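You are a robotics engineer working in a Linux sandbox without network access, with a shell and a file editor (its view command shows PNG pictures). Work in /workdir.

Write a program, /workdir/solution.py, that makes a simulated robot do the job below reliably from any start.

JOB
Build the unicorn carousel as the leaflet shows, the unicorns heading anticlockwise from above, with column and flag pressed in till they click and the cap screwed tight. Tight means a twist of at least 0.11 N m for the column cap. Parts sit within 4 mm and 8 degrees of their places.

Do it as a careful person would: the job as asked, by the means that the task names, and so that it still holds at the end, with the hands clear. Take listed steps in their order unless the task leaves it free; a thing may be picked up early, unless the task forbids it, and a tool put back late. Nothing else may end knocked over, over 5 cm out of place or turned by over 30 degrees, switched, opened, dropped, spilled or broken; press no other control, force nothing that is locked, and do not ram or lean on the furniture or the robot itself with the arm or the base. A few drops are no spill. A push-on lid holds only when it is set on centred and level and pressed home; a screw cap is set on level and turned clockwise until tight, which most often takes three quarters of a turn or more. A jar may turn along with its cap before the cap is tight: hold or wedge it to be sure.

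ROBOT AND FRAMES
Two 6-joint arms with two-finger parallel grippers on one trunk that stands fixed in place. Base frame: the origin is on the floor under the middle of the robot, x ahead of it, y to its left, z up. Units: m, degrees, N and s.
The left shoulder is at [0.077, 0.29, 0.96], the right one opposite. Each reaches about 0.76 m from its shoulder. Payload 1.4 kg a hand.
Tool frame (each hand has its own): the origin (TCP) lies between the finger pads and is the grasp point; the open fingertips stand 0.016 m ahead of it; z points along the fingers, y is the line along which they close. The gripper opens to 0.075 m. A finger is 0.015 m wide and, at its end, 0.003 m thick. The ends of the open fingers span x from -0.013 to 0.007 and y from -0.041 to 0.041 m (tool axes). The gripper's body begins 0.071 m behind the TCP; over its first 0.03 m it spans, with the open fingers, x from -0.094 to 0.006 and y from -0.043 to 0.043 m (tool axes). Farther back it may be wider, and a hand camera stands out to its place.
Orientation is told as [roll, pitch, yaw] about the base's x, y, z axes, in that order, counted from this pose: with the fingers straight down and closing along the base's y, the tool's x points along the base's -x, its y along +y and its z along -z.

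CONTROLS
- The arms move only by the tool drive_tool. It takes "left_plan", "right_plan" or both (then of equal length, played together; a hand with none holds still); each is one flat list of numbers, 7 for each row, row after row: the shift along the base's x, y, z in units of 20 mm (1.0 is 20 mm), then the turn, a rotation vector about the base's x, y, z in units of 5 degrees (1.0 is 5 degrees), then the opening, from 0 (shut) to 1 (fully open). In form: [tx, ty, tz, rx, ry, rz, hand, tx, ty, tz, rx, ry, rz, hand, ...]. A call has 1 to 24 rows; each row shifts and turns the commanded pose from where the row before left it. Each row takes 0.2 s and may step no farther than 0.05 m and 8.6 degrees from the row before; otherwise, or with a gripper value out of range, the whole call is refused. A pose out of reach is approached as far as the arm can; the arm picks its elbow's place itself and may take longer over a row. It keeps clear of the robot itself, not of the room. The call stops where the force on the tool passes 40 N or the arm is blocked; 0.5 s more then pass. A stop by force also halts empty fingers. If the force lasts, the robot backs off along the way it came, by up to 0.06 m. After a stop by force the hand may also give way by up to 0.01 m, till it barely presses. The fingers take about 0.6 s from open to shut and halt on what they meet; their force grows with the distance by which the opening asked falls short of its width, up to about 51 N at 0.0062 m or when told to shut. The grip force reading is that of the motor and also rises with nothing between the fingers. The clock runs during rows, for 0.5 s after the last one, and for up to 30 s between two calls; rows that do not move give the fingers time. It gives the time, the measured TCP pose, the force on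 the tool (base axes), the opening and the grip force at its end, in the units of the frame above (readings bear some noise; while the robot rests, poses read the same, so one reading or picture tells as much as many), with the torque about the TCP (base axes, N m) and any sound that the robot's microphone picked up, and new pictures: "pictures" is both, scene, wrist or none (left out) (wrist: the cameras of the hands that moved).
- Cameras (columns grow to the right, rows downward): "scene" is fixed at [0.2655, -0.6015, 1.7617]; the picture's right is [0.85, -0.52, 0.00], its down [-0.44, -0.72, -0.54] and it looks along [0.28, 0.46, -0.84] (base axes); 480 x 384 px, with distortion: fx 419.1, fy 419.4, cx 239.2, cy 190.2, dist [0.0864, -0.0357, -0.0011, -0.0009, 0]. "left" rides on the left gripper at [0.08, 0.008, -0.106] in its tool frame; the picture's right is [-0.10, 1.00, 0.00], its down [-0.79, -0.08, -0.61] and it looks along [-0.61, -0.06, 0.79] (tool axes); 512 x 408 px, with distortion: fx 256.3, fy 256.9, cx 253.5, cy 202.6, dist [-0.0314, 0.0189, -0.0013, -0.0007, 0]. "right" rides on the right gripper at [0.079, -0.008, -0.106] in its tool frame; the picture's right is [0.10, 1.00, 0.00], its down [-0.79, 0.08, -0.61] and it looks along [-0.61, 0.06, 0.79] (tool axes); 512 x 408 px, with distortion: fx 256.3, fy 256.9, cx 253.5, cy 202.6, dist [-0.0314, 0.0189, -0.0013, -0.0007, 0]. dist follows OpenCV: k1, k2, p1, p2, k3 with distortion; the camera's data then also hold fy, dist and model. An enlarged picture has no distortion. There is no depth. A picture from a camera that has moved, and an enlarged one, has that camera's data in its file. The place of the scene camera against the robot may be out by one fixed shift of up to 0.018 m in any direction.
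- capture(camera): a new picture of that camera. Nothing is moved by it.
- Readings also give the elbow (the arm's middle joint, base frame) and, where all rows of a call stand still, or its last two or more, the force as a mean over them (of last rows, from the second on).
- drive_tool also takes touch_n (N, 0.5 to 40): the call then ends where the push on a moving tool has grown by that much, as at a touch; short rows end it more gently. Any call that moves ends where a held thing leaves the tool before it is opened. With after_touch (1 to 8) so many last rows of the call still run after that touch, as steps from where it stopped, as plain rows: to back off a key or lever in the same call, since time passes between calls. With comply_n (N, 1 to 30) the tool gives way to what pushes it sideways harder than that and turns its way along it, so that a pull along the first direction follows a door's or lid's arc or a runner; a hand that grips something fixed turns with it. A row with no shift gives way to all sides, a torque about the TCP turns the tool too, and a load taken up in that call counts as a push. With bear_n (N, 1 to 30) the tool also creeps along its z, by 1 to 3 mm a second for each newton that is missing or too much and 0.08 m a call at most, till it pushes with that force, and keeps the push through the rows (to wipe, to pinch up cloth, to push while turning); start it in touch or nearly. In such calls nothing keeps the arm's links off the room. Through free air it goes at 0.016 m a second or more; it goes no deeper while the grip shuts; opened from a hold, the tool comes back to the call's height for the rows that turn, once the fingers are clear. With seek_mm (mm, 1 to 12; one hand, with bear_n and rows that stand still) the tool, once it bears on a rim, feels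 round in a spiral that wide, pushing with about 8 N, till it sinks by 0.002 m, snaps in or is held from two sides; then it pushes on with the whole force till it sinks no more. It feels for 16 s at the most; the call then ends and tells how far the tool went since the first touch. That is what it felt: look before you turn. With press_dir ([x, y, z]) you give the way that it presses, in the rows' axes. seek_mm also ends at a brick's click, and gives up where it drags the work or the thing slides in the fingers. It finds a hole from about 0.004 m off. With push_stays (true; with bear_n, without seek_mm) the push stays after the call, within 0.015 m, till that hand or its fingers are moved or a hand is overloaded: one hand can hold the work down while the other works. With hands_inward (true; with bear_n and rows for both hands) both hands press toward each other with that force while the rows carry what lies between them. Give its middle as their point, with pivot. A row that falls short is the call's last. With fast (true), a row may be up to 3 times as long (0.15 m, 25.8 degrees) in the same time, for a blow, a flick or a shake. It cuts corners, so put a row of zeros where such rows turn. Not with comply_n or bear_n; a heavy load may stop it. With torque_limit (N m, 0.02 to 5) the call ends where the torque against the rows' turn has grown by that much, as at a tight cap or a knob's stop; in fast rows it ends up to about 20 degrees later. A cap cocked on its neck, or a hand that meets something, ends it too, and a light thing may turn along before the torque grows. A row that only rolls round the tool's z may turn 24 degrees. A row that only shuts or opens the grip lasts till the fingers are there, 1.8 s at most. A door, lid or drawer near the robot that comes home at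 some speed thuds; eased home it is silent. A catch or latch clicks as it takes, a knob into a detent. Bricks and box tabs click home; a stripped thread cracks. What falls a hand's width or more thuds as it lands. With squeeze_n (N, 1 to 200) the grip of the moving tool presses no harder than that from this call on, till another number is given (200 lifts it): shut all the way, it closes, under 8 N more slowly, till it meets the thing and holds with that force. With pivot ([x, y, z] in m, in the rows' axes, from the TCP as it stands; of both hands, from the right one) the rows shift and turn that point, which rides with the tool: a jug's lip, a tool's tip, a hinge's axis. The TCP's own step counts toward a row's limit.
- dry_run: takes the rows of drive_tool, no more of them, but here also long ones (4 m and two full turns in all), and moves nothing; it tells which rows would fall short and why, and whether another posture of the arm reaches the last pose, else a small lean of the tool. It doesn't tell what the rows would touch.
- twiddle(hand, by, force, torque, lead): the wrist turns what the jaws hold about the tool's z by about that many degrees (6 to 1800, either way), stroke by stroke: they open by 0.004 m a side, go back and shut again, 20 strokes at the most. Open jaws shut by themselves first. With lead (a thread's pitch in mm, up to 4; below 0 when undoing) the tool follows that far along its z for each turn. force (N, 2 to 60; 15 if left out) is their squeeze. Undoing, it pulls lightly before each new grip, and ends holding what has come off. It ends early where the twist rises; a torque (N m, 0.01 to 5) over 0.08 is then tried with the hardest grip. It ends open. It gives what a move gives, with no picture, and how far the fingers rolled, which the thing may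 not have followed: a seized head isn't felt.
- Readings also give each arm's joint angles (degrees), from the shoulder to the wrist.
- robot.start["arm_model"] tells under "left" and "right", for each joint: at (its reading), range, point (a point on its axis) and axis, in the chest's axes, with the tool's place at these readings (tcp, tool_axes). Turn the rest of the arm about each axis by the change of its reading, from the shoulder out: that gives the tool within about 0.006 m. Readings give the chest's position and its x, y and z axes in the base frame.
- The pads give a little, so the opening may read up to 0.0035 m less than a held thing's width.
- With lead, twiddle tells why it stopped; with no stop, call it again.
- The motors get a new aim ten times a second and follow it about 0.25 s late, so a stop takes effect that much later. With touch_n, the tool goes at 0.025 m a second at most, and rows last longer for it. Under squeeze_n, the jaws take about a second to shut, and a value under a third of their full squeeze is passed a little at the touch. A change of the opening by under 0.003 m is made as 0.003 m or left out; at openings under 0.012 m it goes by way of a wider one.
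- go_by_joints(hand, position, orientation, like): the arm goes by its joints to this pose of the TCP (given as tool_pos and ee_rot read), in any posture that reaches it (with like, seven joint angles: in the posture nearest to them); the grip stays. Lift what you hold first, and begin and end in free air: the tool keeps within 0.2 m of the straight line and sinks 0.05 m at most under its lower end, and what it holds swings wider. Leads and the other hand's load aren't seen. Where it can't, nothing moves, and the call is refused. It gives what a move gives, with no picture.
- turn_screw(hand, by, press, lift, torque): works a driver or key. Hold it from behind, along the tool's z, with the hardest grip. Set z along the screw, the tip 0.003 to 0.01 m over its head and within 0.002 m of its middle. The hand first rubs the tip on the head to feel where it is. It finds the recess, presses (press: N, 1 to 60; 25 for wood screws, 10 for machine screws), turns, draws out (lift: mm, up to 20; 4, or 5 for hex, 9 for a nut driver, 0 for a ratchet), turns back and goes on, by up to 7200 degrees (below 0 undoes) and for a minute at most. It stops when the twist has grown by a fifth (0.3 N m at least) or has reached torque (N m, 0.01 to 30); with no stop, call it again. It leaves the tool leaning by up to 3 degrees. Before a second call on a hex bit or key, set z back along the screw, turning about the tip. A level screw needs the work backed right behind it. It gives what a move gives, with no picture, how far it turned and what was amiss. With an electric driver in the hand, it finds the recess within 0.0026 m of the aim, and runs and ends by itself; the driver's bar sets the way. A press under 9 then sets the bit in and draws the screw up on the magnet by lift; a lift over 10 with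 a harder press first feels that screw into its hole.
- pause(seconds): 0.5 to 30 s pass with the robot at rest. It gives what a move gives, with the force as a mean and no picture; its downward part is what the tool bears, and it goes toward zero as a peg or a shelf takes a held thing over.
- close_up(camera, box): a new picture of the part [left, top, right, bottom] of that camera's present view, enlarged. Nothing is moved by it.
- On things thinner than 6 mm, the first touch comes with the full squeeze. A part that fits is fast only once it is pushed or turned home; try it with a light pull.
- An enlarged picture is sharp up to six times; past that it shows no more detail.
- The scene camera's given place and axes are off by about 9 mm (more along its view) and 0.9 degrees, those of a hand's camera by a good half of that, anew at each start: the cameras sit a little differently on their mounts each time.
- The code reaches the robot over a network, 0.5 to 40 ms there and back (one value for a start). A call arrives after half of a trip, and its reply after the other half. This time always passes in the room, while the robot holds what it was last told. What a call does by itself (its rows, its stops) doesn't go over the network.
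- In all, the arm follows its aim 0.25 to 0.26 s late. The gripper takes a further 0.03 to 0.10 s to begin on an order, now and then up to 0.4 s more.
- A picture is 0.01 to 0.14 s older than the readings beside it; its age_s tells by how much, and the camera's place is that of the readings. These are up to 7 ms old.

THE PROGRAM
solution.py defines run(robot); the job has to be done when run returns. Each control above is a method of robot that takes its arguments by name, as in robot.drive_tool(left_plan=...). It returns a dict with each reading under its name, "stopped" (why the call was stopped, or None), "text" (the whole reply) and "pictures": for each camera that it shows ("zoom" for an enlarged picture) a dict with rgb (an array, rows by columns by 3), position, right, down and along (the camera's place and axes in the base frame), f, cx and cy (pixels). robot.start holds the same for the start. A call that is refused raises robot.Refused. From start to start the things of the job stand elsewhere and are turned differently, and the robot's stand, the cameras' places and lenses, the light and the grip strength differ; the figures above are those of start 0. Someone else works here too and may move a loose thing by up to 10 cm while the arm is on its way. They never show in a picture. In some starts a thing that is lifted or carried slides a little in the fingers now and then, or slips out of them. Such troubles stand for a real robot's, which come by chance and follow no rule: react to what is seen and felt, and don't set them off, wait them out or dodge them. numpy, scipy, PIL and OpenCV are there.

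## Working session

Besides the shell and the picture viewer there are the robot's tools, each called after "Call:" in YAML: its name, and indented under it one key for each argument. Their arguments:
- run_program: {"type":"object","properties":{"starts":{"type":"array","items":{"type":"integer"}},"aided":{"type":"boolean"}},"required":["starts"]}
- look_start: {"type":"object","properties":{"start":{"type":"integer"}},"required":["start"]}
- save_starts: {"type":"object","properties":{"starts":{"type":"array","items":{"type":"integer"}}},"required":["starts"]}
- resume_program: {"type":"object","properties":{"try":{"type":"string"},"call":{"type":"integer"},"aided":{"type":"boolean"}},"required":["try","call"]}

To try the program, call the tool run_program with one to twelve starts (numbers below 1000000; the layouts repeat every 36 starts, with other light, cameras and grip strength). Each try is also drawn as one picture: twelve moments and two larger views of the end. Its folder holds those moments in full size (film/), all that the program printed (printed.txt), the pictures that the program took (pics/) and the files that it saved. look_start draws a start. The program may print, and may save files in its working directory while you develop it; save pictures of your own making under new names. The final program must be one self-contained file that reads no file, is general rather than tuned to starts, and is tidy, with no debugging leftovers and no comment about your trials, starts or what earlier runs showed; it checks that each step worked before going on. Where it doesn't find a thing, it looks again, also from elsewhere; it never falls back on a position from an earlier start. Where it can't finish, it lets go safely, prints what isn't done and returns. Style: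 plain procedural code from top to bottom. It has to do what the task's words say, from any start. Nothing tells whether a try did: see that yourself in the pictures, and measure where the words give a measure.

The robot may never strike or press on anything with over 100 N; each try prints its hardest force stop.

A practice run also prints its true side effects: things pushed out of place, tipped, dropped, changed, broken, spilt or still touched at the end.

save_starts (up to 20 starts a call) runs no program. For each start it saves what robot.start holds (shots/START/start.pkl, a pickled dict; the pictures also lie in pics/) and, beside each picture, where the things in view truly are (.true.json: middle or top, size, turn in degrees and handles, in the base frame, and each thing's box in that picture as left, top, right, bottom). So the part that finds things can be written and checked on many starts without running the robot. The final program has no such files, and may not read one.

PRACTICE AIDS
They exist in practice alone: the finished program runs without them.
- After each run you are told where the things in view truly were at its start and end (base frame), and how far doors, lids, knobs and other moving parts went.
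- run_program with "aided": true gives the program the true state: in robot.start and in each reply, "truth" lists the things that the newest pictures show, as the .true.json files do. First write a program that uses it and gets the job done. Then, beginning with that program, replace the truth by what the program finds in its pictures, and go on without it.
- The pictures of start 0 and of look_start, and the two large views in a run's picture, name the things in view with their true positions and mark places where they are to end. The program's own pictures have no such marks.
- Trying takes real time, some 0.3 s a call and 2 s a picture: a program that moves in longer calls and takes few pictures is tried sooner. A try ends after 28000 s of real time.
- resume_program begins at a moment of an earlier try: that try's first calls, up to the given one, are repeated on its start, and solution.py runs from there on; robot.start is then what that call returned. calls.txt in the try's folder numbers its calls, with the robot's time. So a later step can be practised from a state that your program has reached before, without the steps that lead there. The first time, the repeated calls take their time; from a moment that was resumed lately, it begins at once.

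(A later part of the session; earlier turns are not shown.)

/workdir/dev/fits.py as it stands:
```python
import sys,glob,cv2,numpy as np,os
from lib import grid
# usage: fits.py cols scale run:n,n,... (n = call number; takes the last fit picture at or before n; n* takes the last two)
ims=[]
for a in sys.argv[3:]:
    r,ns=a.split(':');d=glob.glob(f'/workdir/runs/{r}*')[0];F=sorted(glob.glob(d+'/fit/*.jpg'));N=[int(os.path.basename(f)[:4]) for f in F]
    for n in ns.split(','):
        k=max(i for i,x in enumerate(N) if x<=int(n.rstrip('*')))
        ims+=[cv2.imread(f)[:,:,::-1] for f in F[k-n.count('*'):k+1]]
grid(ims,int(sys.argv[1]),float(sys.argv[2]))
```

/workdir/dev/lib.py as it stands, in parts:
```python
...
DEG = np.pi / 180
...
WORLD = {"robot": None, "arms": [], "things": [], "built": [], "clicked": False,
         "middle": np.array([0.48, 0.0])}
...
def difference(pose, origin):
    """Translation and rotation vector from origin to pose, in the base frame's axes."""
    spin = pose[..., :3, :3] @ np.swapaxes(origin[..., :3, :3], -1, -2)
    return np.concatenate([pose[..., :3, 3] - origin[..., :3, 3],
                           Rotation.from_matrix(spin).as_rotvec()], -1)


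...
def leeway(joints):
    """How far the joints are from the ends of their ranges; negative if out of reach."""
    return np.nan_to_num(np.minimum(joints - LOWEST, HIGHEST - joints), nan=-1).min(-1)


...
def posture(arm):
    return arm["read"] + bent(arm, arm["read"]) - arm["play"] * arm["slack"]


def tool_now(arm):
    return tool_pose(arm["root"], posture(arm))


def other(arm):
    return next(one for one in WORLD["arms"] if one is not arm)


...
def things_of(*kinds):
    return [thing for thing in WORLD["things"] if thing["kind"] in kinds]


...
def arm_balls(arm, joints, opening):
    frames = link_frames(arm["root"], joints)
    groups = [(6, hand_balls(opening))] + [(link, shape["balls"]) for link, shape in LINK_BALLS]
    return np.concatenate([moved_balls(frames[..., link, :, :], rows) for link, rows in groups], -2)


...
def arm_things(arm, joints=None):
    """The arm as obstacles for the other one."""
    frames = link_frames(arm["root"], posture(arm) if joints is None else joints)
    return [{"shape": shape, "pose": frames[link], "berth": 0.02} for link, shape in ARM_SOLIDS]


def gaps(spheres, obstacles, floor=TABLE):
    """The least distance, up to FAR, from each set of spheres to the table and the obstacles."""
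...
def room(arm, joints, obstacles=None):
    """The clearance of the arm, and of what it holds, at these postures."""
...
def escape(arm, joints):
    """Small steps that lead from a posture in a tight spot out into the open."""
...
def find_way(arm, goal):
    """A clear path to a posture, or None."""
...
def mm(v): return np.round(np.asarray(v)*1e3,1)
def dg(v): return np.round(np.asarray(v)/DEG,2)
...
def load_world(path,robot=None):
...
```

Call:
run_program:
  starts: [4,10,2,11,12,13,14,15]

```text
start 4: the program did not end by itself; ended at 343 s after 139 calls; force stops 0; side effects: none; picture: runs/067_start4/film.png
truly, at the start (base frame, m): carousel base middle [0.495, 0.124, 0.763], turned -85.0 degrees; bearing disc middle [0.742, -0.152, 0.745], turned -168.0 degrees; carousel deck middle [0.525, -0.244, 0.764], turned -93.0 degrees; carousel pole middle [0.414, -0.118, 0.811], turned -93.0 degrees; long straw middle [0.359, 0.144, 0.76], turned -171.0 degrees; foam unicorn middle [0.394, 0.5, 0.779], turned 180.0 degrees; carousel pole middle [0.412, -0.168, 0.811], turned -93.0 degrees; short straw middle [0.636, -0.035, 0.749], turned 151.0 degrees; foam unicorn middle [0.394, 0.45, 0.779], turned -180.0 degrees; carousel pole middle [0.409, -0.218, 0.811], turned -93.0 degrees; long straw middle [0.586, 0.057, 0.76], turned 111.0 degrees; foam unicorn middle [0.394, 0.4, 0.779], turned -180.0 degrees; carousel pole middle [0.407, -0.268, 0.811], turned -93.0 degrees; short straw middle [0.337, -0.349, 0.749], turned -16.0 degrees; foam unicorn middle [0.394, 0.35, 0.779], turned -180.0 degrees; striped canopy middle [0.573, 0.363, 0.777], turned -76.0 degrees
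truly, at the end (base frame, m): carousel base middle [0.495, 0.124, 0.763], turned -85.0 degrees; bearing disc middle [0.742, -0.152, 0.745], turned -168.0 degrees; carousel deck middle [0.525, -0.244, 0.764], turned -93.0 degrees; carousel pole middle [0.414, -0.118, 0.811], turned -93.0 degrees; long straw middle [0.359, 0.144, 0.76], turned -171.0 degrees; foam unicorn middle [0.394, 0.5, 0.779], turned 180.0 degrees; carousel pole middle [0.412, -0.168, 0.811], turned -93.0 degrees; short straw middle [0.636, -0.035, 0.749], turned 151.0 degrees; foam unicorn middle [0.394, 0.45, 0.779], turned -180.0 degrees; carousel pole middle [0.409, -0.218, 0.811], turned -93.0 degrees; long straw middle [0.586, 0.057, 0.76], turned 111.0 degrees; foam unicorn middle [0.394, 0.4, 0.779], turned -180.0 degrees; carousel pole middle [0.407, -0.268, 0.811], turned -93.0 degrees; foam unicorn middle [0.394, 0.35, 0.779], turned -180.0 degrees; striped canopy middle [0.573, 0.363, 0.777], turned -76.0 degrees; roof crown middle [0.623, 0.178, 0.752], turned -58.0 degrees

start 10: the program ran to its end; ended at 2735 s after 1358 calls; force stops 0; side effects: none; picture: runs/067_start10/film.png
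truly, at the start (base frame, m): carousel base middle [0.43, 0.024, 0.763], turned -64.0 degrees; bearing disc middle [0.251, -0.499, 0.75], turned 78.0 degrees; carousel deck middle [0.518, -0.431, 0.764], turned -155.0 degrees; carousel pole middle [0.327, -0.27, 0.811], turned -87.0 degrees; long straw middle [0.46, -0.239, 0.769], turned 82.0 degrees; carousel pole middle [0.33, -0.319, 0.811], turned -87.0 degrees; short straw middle [0.209, -0.138, 0.749], turned 62.0 degrees; foam unicorn middle [0.304, 0.392, 0.779], turned 177.0 degrees; carousel pole middle [0.333, -0.369, 0.811], turned -87.0 degrees; long straw middle [0.52, -0.242, 0.769], turned 146.0 degrees; foam unicorn middle [0.301, 0.342, 0.779], turned 177.0 degrees; carousel pole middle [0.336, -0.419, 0.811], turned -87.0 degrees; short straw middle [0.374, -0.417, 0.758], turned 144.0 degrees; foam unicorn middle [0.298, 0.292, 0.779], turned 177.0 degrees; striped canopy middle [0.537, 0.401, 0.775], turned -105.0 degrees; roof crown middle [0.272, 0.126, 0.752], turned 143.0 degrees
truly, at the end (base frame, m): carousel base middle [0.432, 0.025, 0.763], turned -64.0 degrees; carousel deck middle [0.432, 0.025, 0.787], turned 106.0 degrees; carousel pole middle [0.486, 0.04, 0.837], turned -178.0 degrees; long straw middle [0.486, 0.04, 0.807], turned -54.0 degrees; foam unicorn middle [0.378, 0.007, 0.843], turned -77.0 degrees; short straw middle [0.448, -0.029, 0.796], turned 50.0 degrees; foam unicorn middle [0.416, 0.078, 0.822], turned -162.0 degrees; carousel pole middle [0.448, -0.029, 0.837], turned -179.0 degrees; long straw middle [0.378, 0.009, 0.807], turned 105.0 degrees; foam unicorn middle [0.486, 0.041, 0.843], turned 108.0 degrees; carousel pole middle [0.378, 0.009,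 0.837], turned 151.0 degrees; foam unicorn middle [0.448, -0.029, 0.822], turned 19.0 degrees; striped canopy middle [0.432, 0.024, 0.909], turned -174.0 degrees; roof crown middle [0.432, 0.025, 0.937], turned 86.0 degrees; striped column middle [0.432, 0.025, 0.869], turned 54.0 degrees; column cap middle [0.432, 0.025, 0.951], turned 11.0 degrees
The carousel is built.

start 2: the program ran to its end; ended at 416 s after 166 calls; force stops 0; side effects: none; picture: runs/067_start2/film.png
truly, at the start (base frame, m): carousel base middle [0.52, -0.035, 0.763], turned -87.0 degrees; bearing disc middle [0.347, -0.318, 0.754], turned 87.0 degrees; carousel deck middle [0.591, -0.415, 0.764], turned -108.0 degrees; carousel pole middle [0.424, -0.299, 0.811], turned -87.0 degrees; long straw middle [0.464, -0.149, 0.76], turned -148.0 degrees; foam unicorn middle [0.394, 0.35, 0.779], turned 180.0 degrees; carousel pole middle [0.427, -0.349, 0.811], turned -87.0 degrees; short straw middle [0.298, -0.117, 0.749], turned 7.0 degrees; foam unicorn middle [0.394, 0.3, 0.779], turned -180.0 degrees; carousel pole middle [0.429, -0.399, 0.811], turned -87.0 degrees; long straw middle [0.452, -0.294, 0.769], turned 161.0 degrees; foam unicorn middle [0.394, 0.25, 0.779], turned -180.0 degrees; carousel pole middle [0.431, -0.449, 0.811], turned -87.0 degrees; short straw middle [0.351, -0.19, 0.749], turned -18.0 degrees; foam unicorn middle [0.394, 0.2, 0.779], turned -180.0 degrees; striped canopy middle [0.579, 0.383, 0.774], turned -114.0 degrees
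truly, at the end (base frame, m): carousel base middle [0.52, -0.035, 0.763], turned -87.0 degrees; bearing disc middle [0.347, -0.318, 0.754], turned 87.0 degrees; carousel deck middle [0.591, -0.415, 0.764], turned -108.0 degrees; carousel pole middle [0.424, -0.299, 0.811], turned -87.0 degrees; long straw middle [0.464, -0.149, 0.76], turned -148.0 degrees; foam unicorn middle [0.394, 0.35, 0.779], turned 180.0 degrees; carousel pole middle [0.427, -0.349, 0.811], turned -87.0 degrees; short straw middle [0.298, -0.117, 0.749], turned 7.0 degrees; foam unicorn middle [0.394, 0.3, 0.779], turned -180.0 degrees; carousel pole middle [0.429, -0.399, 0.811], turned -87.0 degrees; long straw middle [0.452, -0.294, 0.769], turned 161.0 degrees; foam unicorn middle [0.394, 0.25, 0.779], turned -180.0 degrees; carousel pole middle [0.431, -0.449, 0.811], turned -87.0 degrees; short straw middle [0.351, -0.19, 0.749], turned -18.0 degrees; foam unicorn middle [0.394, 0.2, 0.779], turned -180.0 degrees; striped canopy middle [0.579, 0.383, 0.774], turned -114.0 degrees
Stopped, because no posture for the left arm to go to. Not done: finding the parts, making room, the bearing disc, the deck, the column, the poles, the straws, the unicorns, the canopy, the cap, screwing the cap tight, checking the unicorns' headings, the crown, the flag, checking the headings again

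start 11: the program ran to its end; ended at 37 s after 18 calls; force stops 0; side effects: none; picture: runs/067_start11/film.png
truly, at the start (base frame, m): carousel base middle [0.408, 0.065, 0.763], turned -105.0 degrees; bearing disc middle [0.536, -0.108, 0.752], turned -8.0 degrees; carousel deck middle [0.526, -0.37, 0.764], turned 115.0 degrees; carousel pole middle [0.377, -0.177, 0.811], turned -90.0 degrees; long straw middle [0.51, -0.034, 0.76], turned 149.0 degrees; foam unicorn middle [0.363, 0.432, 0.779], turned -180.0 degrees; carousel pole middle [0.377, -0.227, 0.811], turned -90.0 degrees; short straw middle [0.251, -0.051, 0.749], turned 99.0 degrees; foam unicorn middle [0.363, 0.382, 0.779], turned -180.0 degrees; carousel pole middle [0.377, -0.277, 0.811], turned -90.0 degrees; long straw middle [0.338, -0.086, 0.76], turned -161.0 degrees; foam unicorn middle [0.363, 0.332, 0.779], turned -180.0 degrees; carousel pole middle [0.377, -0.327, 0.811], turned -90.0 degrees; short straw middle [0.385, -0.405, 0.749], turned 79.0 degrees; foam unicorn middle [0.364, 0.282, 0.779], turned -180.0 degrees; striped canopy middle [0.565, 0.391, 0.777], turned 158.0 degrees
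truly, at the end (base frame, m): carousel base middle [0.408, 0.065, 0.763], turned -105.0 degrees; bearing disc middle [0.536, -0.108, 0.752], turned -8.0 degrees; carousel deck middle [0.526, -0.37, 0.764], turned 115.0 degrees; carousel pole middle [0.377, -0.177, 0.811], turned -90.0 degrees; long straw middle [0.51, -0.034, 0.76], turned 149.0 degrees; foam unicorn middle [0.363, 0.432, 0.779], turned -180.0 degrees; carousel pole middle [0.377, -0.227, 0.811], turned -90.0 degrees; short straw middle [0.251, -0.051, 0.749], turned 99.0 degrees; foam unicorn middle [0.363, 0.382, 0.779], turned -180.0 degrees; carousel pole middle [0.377, -0.277, 0.811], turned -90.0 degrees; long straw middle [0.338, -0.086, 0.76], turned -161.0 degrees; foam unicorn middle [0.363, 0.332, 0.779], turned -180.0 degrees; carousel pole middle [0.377, -0.327, 0.811], turned -90.0 degrees; foam unicorn middle [0.364, 0.282, 0.779], turned -180.0 degrees; striped canopy middle [0.565, 0.391, 0.777], turned 158.0 degrees; roof crown middle [0.28, 0.275, 0.752], turned -98.0 degrees
Stopped, because no posture for the left arm to go to. Not done: finding the parts, making room, the bearing disc, the deck, the column, the poles, the straws, the unicorns, the canopy, the cap, screwing the cap tight, checking the unicorns' headings, the crown, the flag, checking the headings again
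The left arm stays where it is: no clear way for the left arm.

start 12: the program ran to its end; ended at 3208 s after 1469 calls; force stops 0; side effects: none; picture: runs/067_start12/film.png
truly, at the start (base frame, m): carousel base middle [0.44, 0.05, 0.763], turned -90.0 degrees; bearing disc middle [0.352, -0.373, 0.754], turned 101.0 degrees; carousel deck middle [0.573, -0.344, 0.764], turned -62.0 degrees; carousel pole middle [0.377, -0.177, 0.811], turned -90.0 degrees; long straw middle [0.44, -0.296, 0.769], turned 171.0 degrees; foam unicorn middle [0.344, 0.45, 0.779], turned 180.0 degrees; carousel pole middle [0.377, -0.227, 0.811], turned -90.0 degrees; short straw middle [0.255, -0.387, 0.749], turned 93.0 degrees; foam unicorn middle [0.344, 0.4, 0.779], turned -180.0 degrees; carousel pole middle [0.377, -0.277, 0.811], turned -90.0 degrees; long straw middle [0.554, -0.094, 0.745], turned -180.0 degrees; foam unicorn middle [0.344, 0.35, 0.779], turned -180.0 degrees; carousel pole middle [0.377, -0.327, 0.811], turned -90.0 degrees; short straw middle [0.536, -0.086, 0.749], turned -69.0 degrees; foam unicorn middle [0.344, 0.3, 0.779], turned -180.0 degrees; striped canopy middle [0.503, 0.427, 0.777], turned -175.0 degrees
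truly, at the end (base frame, m): carousel base middle [0.497, -0.04, 0.763], turned -68.0 degrees; carousel deck middle [0.498, -0.04, 0.787], turned -38.0 degrees; carousel pole middle [0.46, -0.084, 0.837], turned -37.0 degrees; long straw middle [0.542, -0.075, 0.807], turned -152.0 degrees; foam unicorn middle [0.344, 0.45, 0.779], turned 180.0 degrees; carousel pole middle [0.528, 0.004, 0.837], turned -83.0 degrees; short straw middle [0.255, -0.387, 0.749], turned 93.0 degrees; foam unicorn middle [0.344, 0.4, 0.779], turned 180.0 degrees; carousel pole middle [0.542, -0.075, 0.837], turned 36.0 degrees; long straw middle [0.453, -0.006, 0.807], turned 107.0 degrees; foam unicorn middle [0.344, 0.35, 0.779], turned -180.0 degrees; carousel pole middle [0.453, -0.005, 0.837], turned 37.0 degrees; short straw middle [0.542, -0.09, 0.749], turned -68.0 degrees; foam unicorn middle [0.344, 0.3, 0.779], turned -180.0 degrees; striped canopy middle [0.503, 0.427, 0.777], turned -175.0 degrees; roof crown middle [0.569, 0.289, 0.761], turned 77.0 degrees
Stopped, because the short straw is not to be found. Not done: the straws, the unicorns, the canopy, the cap, screwing the cap tight, checking the unicorns' headings, the crown, the flag, checking the headings again

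start 13: the program ran to its end; ended at 3401 s after 1591 calls; force stops 0; side effects: none; picture: runs/067_start13/film.png
truly, at the start (base frame, m): carousel base middle [0.427, -0.037, 0.763], turned -83.0 degrees; bearing disc middle [0.382, -0.546, 0.745], turned -172.0 degrees; carousel deck middle [0.538, -0.419, 0.764], turned 80.0 degrees; carousel pole middle [0.377, -0.277, 0.811], turned -90.0 degrees; long straw middle [0.546, -0.104, 0.76], turned 115.0 degrees; foam unicorn middle [0.36, 0.362, 0.779], turned -177.0 degrees; carousel pole middle [0.377, -0.327, 0.811], turned -90.0 degrees; short straw middle [0.359, -0.177, 0.749], turned 159.0 degrees; foam unicorn middle [0.363, 0.313, 0.779], turned -177.0 degrees; carousel pole middle [0.377, -0.377, 0.811], turned -90.0 degrees; long straw middle [0.482, -0.266, 0.769], turned 14.0 degrees; foam unicorn middle [0.365, 0.263, 0.779], turned -177.0 degrees; carousel pole middle [0.377, -0.427, 0.811], turned -90.0 degrees; foam unicorn middle [0.368, 0.213, 0.779], turned -177.0 degrees; striped canopy middle [0.597, 0.323, 0.777], turned 127.0 degrees; roof crown middle [0.276, 0.235, 0.752], turned 174.0 degrees
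truly, at the end (base frame, m): carousel base middle [0.427, -0.037, 0.763], turned -83.0 degrees; carousel deck middle [0.427, -0.037, 0.787], turned -42.0 degrees; foam unicorn middle [0.463, 0.006, 0.843], turned 140.0 degrees; carousel pole middle [0.468, -0.075, 0.837], turned 118.0 degrees; short straw middle [0.468, -0.074, 0.796], turned -117.0 degrees; foam unicorn middle [0.385, 0.0, 0.822], turned -132.0 degrees; long straw middle [0.39, -0.078, 0.807], turned 158.0 degrees; foam unicorn middle [0.391, -0.079, 0.843], turned -41.0 degrees; foam unicorn middle [0.468, -0.074, 0.822], turned 64.0 degrees; striped canopy middle [0.427, -0.037, 0.909], turned 112.0 degrees; roof crown middle [0.276, 0.235, 0.752], turned 174.0 degrees; striped column middle [0.427, -0.037, 0.869], turned -129.0 degrees; column cap middle [0.582, 0.032, 0.751], turned 74.0 degrees; roof flag middle [0.276, -0.081, 0.745], turned -170.0 degrees; carousel second parts board middle [0.44, -0.35, 0.753], turned -90.0 degrees; carousel first parts board middle [0.462, 0.267, 0.756], turned -86.0 degrees
Stopped, because the canopy is not to be found. Not done: the canopy, the cap, screwing the cap tight, checking the unicorns' headings, the crown, the flag, checking the headings again

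start 14: the program did not end by itself; ended at 377 s after 149 calls; force stops 0; side effects: none; picture: runs/067_start14/film.png
truly, at the start (base frame, m): carousel base middle [0.488, 0.08, 0.763], turned -110.0 degrees; bearing disc middle [0.487, -0.054, 0.745], turned -82.0 degrees; carousel deck middle [0.61, -0.334, 0.764], turned -14.0 degrees; carousel pole middle [0.427, -0.177, 0.811], turned -90.0 degrees; long straw middle [0.453, -0.152, 0.769], turned 24.0 degrees; foam unicorn middle [0.395, 0.448, 0.779], turned -179.0 degrees; carousel pole middle [0.427, -0.227, 0.811], turned -90.0 degrees; short straw middle [0.342, -0.284, 0.749], turned -164.0 degrees; foam unicorn middle [0.396, 0.398, 0.779], turned -179.0 degrees; carousel pole middle [0.427, -0.277, 0.811], turned -90.0 degrees; long straw middle [0.411, -0.407, 0.76], turned -99.0 degrees; foam unicorn middle [0.397, 0.348, 0.779], turned -179.0 degrees; carousel pole middle [0.427, -0.327, 0.811], turned -90.0 degrees; short straw middle [0.334, -0.246, 0.749], turned 127.0 degrees; foam unicorn middle [0.399, 0.298, 0.779], turned -179.0 degrees; striped canopy middle [0.558, 0.492, 0.775], turned 5.0 degrees
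truly, at the end (base frame, m): carousel base middle [0.488, 0.08, 0.763], turned -110.0 degrees; bearing disc middle [0.487, -0.054, 0.745], turned -82.0 degrees; carousel deck middle [0.61, -0.334, 0.764], turned -14.0 degrees; carousel pole middle [0.427, -0.177, 0.811], turned -90.0 degrees; long straw middle [0.453, -0.152, 0.769], turned 24.0 degrees; foam unicorn middle [0.395, 0.448, 0.779], turned -179.0 degrees; carousel pole middle [0.427, -0.227, 0.811], turned -90.0 degrees; short straw middle [0.342, -0.284, 0.749], turned -164.0 degrees; foam unicorn middle [0.396, 0.398, 0.779], turned -179.0 degrees; carousel pole middle [0.427, -0.277, 0.811], turned -90.0 degrees; long straw middle [0.411, -0.407, 0.76], turned -99.0 degrees; foam unicorn middle [0.397, 0.348, 0.779], turned -179.0 degrees; carousel pole middle [0.427, -0.327, 0.811], turned -90.0 degrees; short straw middle [0.334, -0.246, 0.749], turned 127.0 degrees; foam unicorn middle [0.399, 0.298, 0.779], turned -179.0 degrees; striped canopy middle [0.558, 0.492, 0.775], turned 5.0 degrees

start 15: the program ran to its end; ended at 2092 s after 912 calls; force stops 0; side effects: none; picture: runs/067_start15/film.png
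truly, at the start (base frame, m): carousel base middle [0.37, 0.115, 0.763], turned -97.0 degrees; bearing disc middle [0.218, -0.126, 0.745], turned 125.0 degrees; carousel deck middle [0.478, -0.298, 0.764], turned -173.0 degrees; carousel pole middle [0.352, -0.088, 0.811], turned -94.0 degrees; long straw middle [0.349, -0.417, 0.76], turned -133.0 degrees; foam unicorn middle [0.294, 0.5, 0.779], turned 180.0 degrees; carousel pole middle [0.349, -0.138, 0.811], turned -94.0 degrees; short straw middle [0.246, 0.065, 0.749], turned -123.0 degrees; foam unicorn middle [0.294, 0.45, 0.779], turned -180.0 degrees; carousel pole middle [0.346, -0.188, 0.811], turned -94.0 degrees; long straw middle [0.331, -0.046, 0.769], turned -139.0 degrees; foam unicorn middle [0.294, 0.4, 0.779], turned -180.0 degrees; carousel pole middle [0.343, -0.237, 0.811], turned -94.0 degrees; short straw middle [0.478, -0.154, 0.758], turned -113.0 degrees; foam unicorn middle [0.294, 0.35, 0.779], turned -180.0 degrees; striped canopy middle [0.449, 0.544, 0.776], turned -172.0 degrees
truly, at the end (base frame, m): carousel base middle [0.37, 0.114, 0.763], turned -97.0 degrees; carousel deck middle [0.37, 0.114, 0.787], turned -141.0 degrees; carousel pole middle [0.328, 0.083, 0.837], turned -6.0 degrees; long straw middle [0.349, -0.417, 0.76], turned -133.0 degrees; foam unicorn middle [0.294, 0.5, 0.779], turned -180.0 degrees; carousel pole middle [0.415, 0.148, 0.837], turned -120.0 degrees; short straw middle [0.246, 0.065, 0.749], turned -123.0 degrees; foam unicorn middle [0.294, 0.45, 0.779], turned -180.0 degrees; carousel pole middle [0.317, -0.198, 0.811], turned -109.0 degrees; long straw middle [0.308, -0.053, 0.769], turned -139.0 degrees; foam unicorn middle [0.294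, 0.4, 0.779], turned -180.0 degrees; carousel pole middle [0.314, -0.246, 0.811], turned -94.0 degrees; short straw middle [0.453, -0.162, 0.758], turned -114.0 degrees; foam unicorn middle [0.294, 0.35, 0.779], turned -180.0 degrees; striped canopy middle [0.449, 0.544, 0.776], turned -172.0 degrees; roof crown middle [0.254, 0.19, 0.752], turned -56.0 degrees
Stopped, because the pole is not where it was. Not done: the poles, the straws, the unicorns, the canopy, the cap, screwing the cap tight, checking the unicorns' headings, the crown, the flag, checking the headings again
```

```bash
cd /workdir; for s in 4 14 2 11; do echo == $s; tail -5 runs/067_start$s/printed.txt | cut -c1-200; tail -6 runs/067_start$s/log.txt | cut -c1-200; done; dmesg 2>/dev/null | tail -3; free -m; df -h /workdir | tail -1
```

```text
== 4
[124|295] recognise flag share 0.87 colours 0.99 [381.5 223.5 742.7] lean 89.9 moved 3.1
[124|295] gap -1.4
[128|306] recognise long straw share 0.85 colours 0.99 [593.7  57.7 759.5] lean 0.3 moved 3.8
[128|306] gap -0.6
[133|319] recognise short straw share 0.88 colours 0.97 [645.1 -34.5 749.3] lean 0.9 moved 3.1
[133|319] gap -0.5
== 14
[149|377] recognise short straw share 0.84 colours 0.71 [ 324.  -251.1  747. ] lean 0.3 moved 3.2
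[149|377] gap -2.8
[149|377] saved s01
[149|377] room canopy 0.4
[149|377] room cap 0.2
[149|377] room crown 0.3
== 2
Stopped, because no posture for the left arm to go to. Not done: finding the parts, making room, the bearing disc, the deck, the column, the poles, the straws, the unicorns, the canopy, the cap, screw
[112|275] recognise disc share 0.46 colours 0.98 [ 327.8 -323.3  753.5] lean 20.8 moved 2.9
[117|285] recognise disc share 0.33 colours 0.11 [771.7 103.9 744.5] lean 16.1 moved 7.6
[122|297] recognise disc share 0.14 colours 0.33 [689.4 647.5 746.5] lean 1.4 moved 184.8
[160|402] recognise disc share 0.44 colours 0.98 [ 326.8 -322.6  755.7] lean 20.4 moved 3.9
[165|412] recognise disc share 0.00 colours 0.00 [772.2 109.7 746.8] lean 4.0 moved 0.0
[166|416] saved end
== 11
Stopped, because no posture for the left arm to go to. Not done: finding the parts, making room, the bearing disc, the deck, the column, the poles, the straws, the unicorns, the canopy, the cap, screw
The left arm stays where it is: no clear way for the left arm.
[18|37] saved end
               total        used        free      shared  buff/cache   available
Mem:            3984         356        3321          13         550        3628
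Swap:              0           0           0
/dev/vda        252G  6.1G   76G   8% /
```

```bash
cd /workdir; for s in 10 12 13 15; do echo == $s; grep -E "MISHAP|shove|saved s|FORCED|squashed|drawn out|carousel moved|EVENT" runs/067_start$s/log.txt | cut -c1-130 | sed -E 's/\|[0-9]+\]/]/' | tr '\n' ';' | cut -c1-2600; echo; done; grep -E "heading|line up|nudge" runs/067_start10/log.txt | cut -c1-170
```

```text
== 10
[144] saved s01;[144] saved s02;[148] MISHAP the disc is not where it was;[198] saved s03;[230] saved s04;[257] EVENT right ['heard: snap'];[263] saved s05;[403] saved s06;[510] EVENT right ['heard: thud'];[549] saved s07;[549] FORCED twist white unicorn -33;[567] FORCED regrip;[571] MISHAP test;[587]   squashed 8.6;[728] MISHAP the white unicorn does not go on;[847] MISHAP the white unicorn does not go on;[870]   squashed 7.5;[998] saved s08;[1022] saved s09;[1063] saved s10;[1226] saved s11;[1278] saved s12;[1304] saved s13;[1338] EVENT right ['heard: snap'];[1344] saved s14;[1356] saved s15;

== 12
[148] saved s01;[165] saved s02;[220] saved s03;[253] saved s04;[263] MISHAP no clear way for the right arm;[271] MISHAP the column cannot be put on with this grip;[380] MISHAP the column does not go on;[458] EVENT left ['heard: snap'];[464] saved s05;[498] MISHAP no clear way for the left arm;[598] MISHAP the pole is not where it was;[685] MISHAP the hand is not holding the pole properly;[773] MISHAP the pole is not where it was;[853] MISHAP the pole is not where it was;[1000] MISHAP a straight move is out of reach;[1063] saved s06;[1063] shove right 9.5 [ 0.2  1.8 12.4] [41.9  4.5 -9. ] [ 0.3   0.66 -0.69] [12.  9.  0.  0.  0.] [ 12.78  55.81  81.97  10.;[1080] MISHAP the long straw cannot be taken or pushed;[1088] MISHAP the long straw cannot be taken or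 pushed;[1097] MISHAP the long straw cannot be taken or pushed;[1106] MISHAP the long straw cannot be taken or pushed;[1115] MISHAP the long straw cannot be taken or pushed;[1125] MISHAP the long straw cannot be taken or pushed;[1135] shove right 12.0 [-2.4 -2.2 11.9] [42.7 27.7 -9. ] [ 0.24  0.58 -0.78] [12. 12.  0.  0.  0.] [ 14.58  59.03  71.17  24;[1155] drawn out 11.8;[1248] MISHAP the short straw cannot be taken or pushed;[1307] MISHAP the short straw is not to be found;[1316] MISHAP the short straw cannot be taken or pushed;[1324] MISHAP the short straw cannot be taken or pushed;[1333] MISHAP the short straw cannot be taken or pushed;[1353] MISHAP the short straw cannot be taken or pushed;[1362] MISHAP the short straw cannot be taken or pushed;[1416] MISHAP the short straw is not to be found;[1467] MISHAP the short straw is not to be found;

== 13
[149] saved s01;[149] saved s02;[208] saved s03;[245] saved s04;[245] shove right 5.6 [ 45.3 -47.5   4.8] [-54.   44.2  -9. ] [ 0.68  0.25 -0.69] [21. 33. 42. 48. 45.] [  1.28  70.53  52.16 ;[306] EVENT right ['heard: snap'];[312] saved s05;[445] saved s06;[603] saved s07;[603] FORCED twist purple unicorn 14;[613] FORCED regrip;[617] MISHAP test;[637]   squashed 7.5;[708] MISHAP the white unicorn is not in its place;[740]   squashed 8.6;[913] saved s08;[940] MISHAP the canopy is not in its place;[1027] MISHAP the canopy is not to be found;[1113] MISHAP the canopy is not to be found;[1198] MISHAP the canopy is not to be found;[1266] MISHAP the canopy is not to be found;[1342] MISHAP the canopy is not to be found;[1423] MISHAP the canopy is not to be found;[1500] MISHAP the canopy is not to be found;[1590] MISHAP the canopy is not to be found;

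== 15
[198] saved s01;[198] saved s02;[204] MISHAP the disc is not where it was;[258] saved s03;[288] saved s04;[292] MISHAP the column is not where it was;[304] MISHAP the column is not where it was;[315] MISHAP the column is not where it was;[360] EVENT left ['heard: snap'];[366] saved s05;[369] MISHAP no clear way for the right arm;[448] MISHAP the pole is not where it was;[479] MISHAP the pole is not where it was;[558] MISHAP the pole is not where it was;[640] MISHAP the pole is not where it was;[716] MISHAP the pole is not where it was;[757] MISHAP the pole is not where it was;[796] MISHAP the hand is not holding the pole properly;[827] MISHAP the pole is not where it was;[911] MISHAP the pole is not where it was;

[1238|2428] heading purple unicorn share 0.77 [ 10  12 168 143] [-0.2  0.1 -0.4][0.12 0.08 2.8 ]
[1238|2428] heading white unicorn share 0.71 [126  89  88  56] [ 0.5  0.1 -0. ][-0.04  0.4   0.73]
[1238|2428] heading purple unicorn share 0.71 [145 147  71  76] [ 0.2 -0.2 -0.2][-0.41 -0.24  2.13]
[1238|2428] heading white unicorn share 0.67 [ 56 139 119 143] [0.2 0.1 0.1][  0.96   3.36 -29.31]
[1238|2428] line up white unicorn 0.0 0.0 [3.84 2.91 2.56 2.48 2.23 0.05 2.23 2.38 2.92 4.48  inf  inf]
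[1242|2453] nudge right share 0.57 [ 1.9  0.4 -1.2][-0.07  0.89 -0.28]
[1245|2460]   nudged [-0.4 -0.1  0. ][-1.38  0.18  0.86] [-1.2  -2.1   0.    0.04  0.03  0.01]
[1260|2498] heading purple unicorn share 0.76 [ 13  11 152 151] [-0.2 -0.1 -0.2][ 0.65 -0.01  2.97]
[1260|2498] heading white unicorn share 0.74 [128 105  53 123] [ 0.6  0.2 -0.2][0.26 0.15 1.72]
[1260|2498] heading purple unicorn share 0.73 [145 172  56  39] [ 0.3 -0.2 -0.2][-0.22  0.05  2.76]
[1260|2498] heading white unicorn share 0.75 [ 59 141 135 112] [-0.  -0.2  0.2][ -0.67   1.21 -13.46]
[1260|2498] line up white unicorn 0.1 0.0 [3.74 2.87 2.54 2.45 2.21 0.06 2.21 2.4  2.89 4.3   inf  inf]
[1263|2520] nudge right share 0.60 [ 1.1  2.4 -1.5][-0.19  0.5   0.38]
[1265|2526]   nudged [-0.1  0.  -0.1][-0.39  0.37  0.47] [-1.    0.5   1.    0.   -0.05 -0.07]
[1278|2558] heading purple unicorn share 0.77 [ 53 135 138 175] [-0.2 -0.  -0.1][0.58 0.01 2.96]
[1278|2558] heading white unicorn share 0.76 [107  36  42 124] [ 0.6  0.1 -0.2][-0.11  0.45  1.42]
[1278|2558] heading purple unicorn share 0.68 [183  84  51  25] [ 0.1  0.1 -0.2][-0.55  0.33  0.83]
[1278|2558] heading white unicorn share 0.66 [136 149 146 104] [ 0.2 -0.1  0.2][ 0.59  0.35 -2.27]
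[1356|2715] heading purple unicorn share 0.70 [ 42  32 158 161] [-0.2  0.2 -0.5][0.44 0.36 3.1 ]
[1356|2715] heading white unicorn share 0.76 [110  89  73 140] [ 0.4  0.2 -0.2][0.23 0.63 1.32]
[1356|2715] heading purple unicorn share 0.76 [152 144  35  50] [ 0.1 -0.4 -0.4][-0.63  0.18  1.8 ]
[1356|2715] heading white unicorn share 0.74 [ 66 134 118 116] [ 0.2 -0.1 -0. ][-0.49  0.1  -2.97]
```

```bash
cd /workdir; cat runs/067_start11/log.txt | cut -c1-200; cat runs/067_start11/calls.txt | cut -c1-100 | tail -8; cat > dev/n3.py <<'E'
from lib import *
load_world('/workdir/runs/067_start11/end.pkl')
for a in WORLD['arms']:
    print(a['side'],dg(posture(a)),mm(tool_now(a)[:3,3]))
    for t in WORLD['things']+arm_things(other(a)): print('  ',t.get('kind'),mm(room(a,posture(a)[None],[t])),end='')
    print()
print(mm(things_of('base')[0]['pose'][:3,3]))
E
./py n3.py; ./py fits.py 3 0.8 '067_start2:111,112,159,160'
```

```text
[18|37] saved end
11 25.4 s drive_tool
12 25.4 s close_up
13 30.3 s drive_tool
14 30.3 s close_up
15 31.7 s drive_tool
16 33.8 s drive_tool
17 35.4 s drive_tool
18 36.9 s drive_tool
left [-13.17   6.4  102.59  83.93  21.62 -98.33] [290.4 143.2 958.7]
   stand [14.4]   walls [40.]   unknown [40.]   base [40.]   None [40.]   None [40.]   None [40.]   None [40.]
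right [-14.47 -15.58  89.63  75.13   0.22   0.27] [ 305.4 -363.8 1110.4]
   stand [40.]   walls [40.]   unknown [40.]   base [40.]   None [40.]   None [40.]   None [40.]   None [40.]
[381.3  80.4 740. ]
```

View /tmp/a.png

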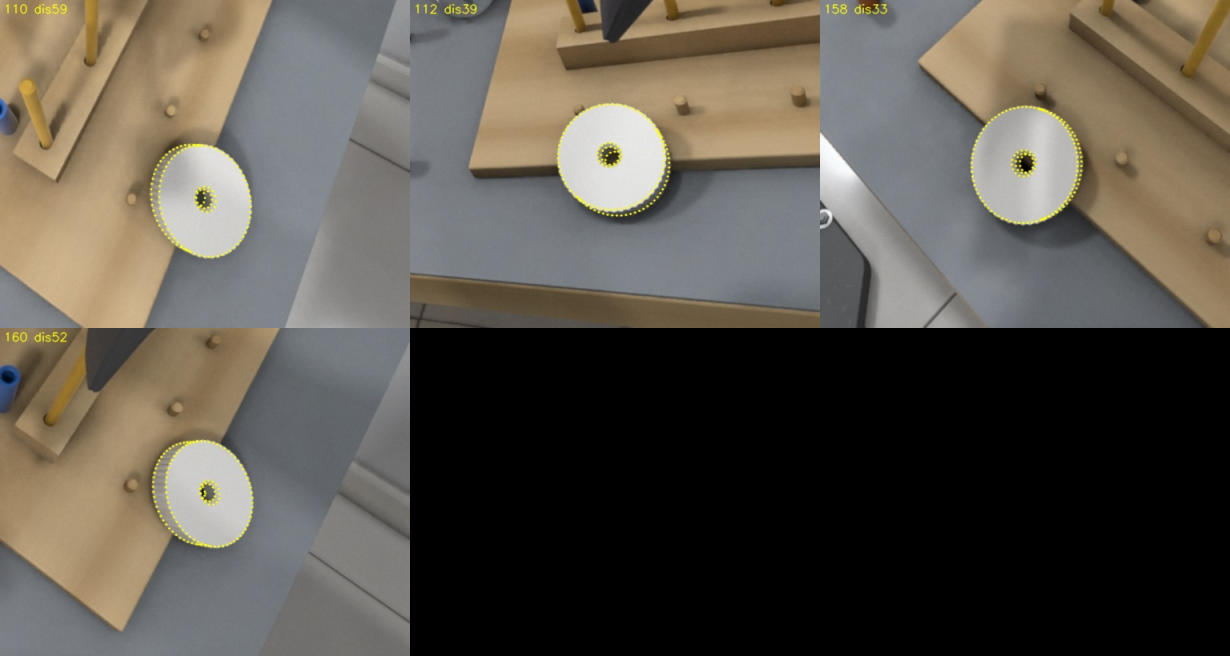

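```bash
cd /workdir; cat > dev/n3.py <<'E'
from lib import *
load_world('/workdir/runs/067_start11/end.pkl')
a=WORLD['arms'][0];j=posture(a);print(mm(a['root'][:3,3]),mm(a['stand'][:3,3]),dg(difference(a['root'],a['stand'])[3:]),dg(a['offset']),dg(leeway(j)))
B=arm_balls(a,j,a['width']);g=gaps(B[:,None],things_of('stand'));i=g.argmin();print(i,len(B),mm(B[i]),mm(g[i]))
p=escape(a,j);print([mm(room(a,x[None])[0]) for x in p])
rest=np.array([15, -15, 90, 75, 0, 0]) * DEG
print(mm(room(a,rest[None])),[mm(room(a,rest[None],[t])) for t in WORLD['things']],len(escape(a,rest)))
print(find_way(a,rest))
print(mm(things_of('stand')[0]['shape']['solids']))
E
./py n3.py; grep -n "def leeway" -B3 -A6 src/20_arm.py
```

```text
[ 60.  300.  928.8] [ 60. 300. 960.] [-1.78  1.44  0.11] [ 0.   -4.56  3.55  1.49  0.58  3.41] -0.93
147 151 [  94.2  296.1 1037.4   48. ] 14.4
[np.float64(14.4), np.float64(15.0), np.float64(15.4), np.float64(15.4), np.float64(15.4), np.float64(15.5), np.float64(15.5), np.float64(15.5), np.float64(15.6), np.float64(15.6), np.float64(15.6), np.float64(15.6), np.float64(15.6), np.float64(15.6), np.float64(15.6), np.float64(15.6), np.float64(15.7), np.float64(15.7), np.float64(15.7)]
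[12.2] [array([12.2]), array([40.]), array([40.]), array([40.])] 21
None
[[ -12.5    0.   452.5  187.5  500.   452.5    0. ]
 [  60.   300.   934.     0.     0.    41.    45. ]
 [  60.  -300.   934.     0.     0.    41.    45. ]]
47-                     np.arctan2(flat[..., 1, 0], flat[..., 1, 1])], -1)
48-
49-
50:def leeway(joints):
51-    """How far the joints are from the ends of their ranges; negative if out of reach."""
52-    return np.nan_to_num(np.minimum(joints - LOWEST, HIGHEST - joints), nan=-1).min(-1)
53-
54-
55-def jacobian(frames, point):
56-    """How a point that rides on the tool shifts and turns with each joint."""
```

```bash
cd /workdir; ls runs/067_start11/fit; cat runs/067_start11/calls.txt | cut -c1-60 | tr '\n' ';'; ./py fits.py 3 0.8 "067_start11:$(ls runs/067_start11/fit | sed 's/.jpg//; s/^0*//' | tr '\n' ',' | sed 's/,$//')"
```

```text
0009.jpg
0012.jpg
0014.jpg
1 2.4 s drive_tool;2 4.7 s drive_tool;3 8.7 s drive_tool;4 8.7 s close_up;5 14.2 s drive_tool;6 15.8 s drive_tool;7 15.8 s close_up;8 17.9 s drive_tool;9 17.9 s close_up;10 23.6 s drive_tool;11 25.4 s drive_tool;12 25.4 s close_up;13 30.3 s drive_tool;14 30.3 s close_up;15 31.7 s drive_tool;16 33.8 s drive_tool;17 35.4 s drive_tool;18 36.9 s drive_tool;
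```

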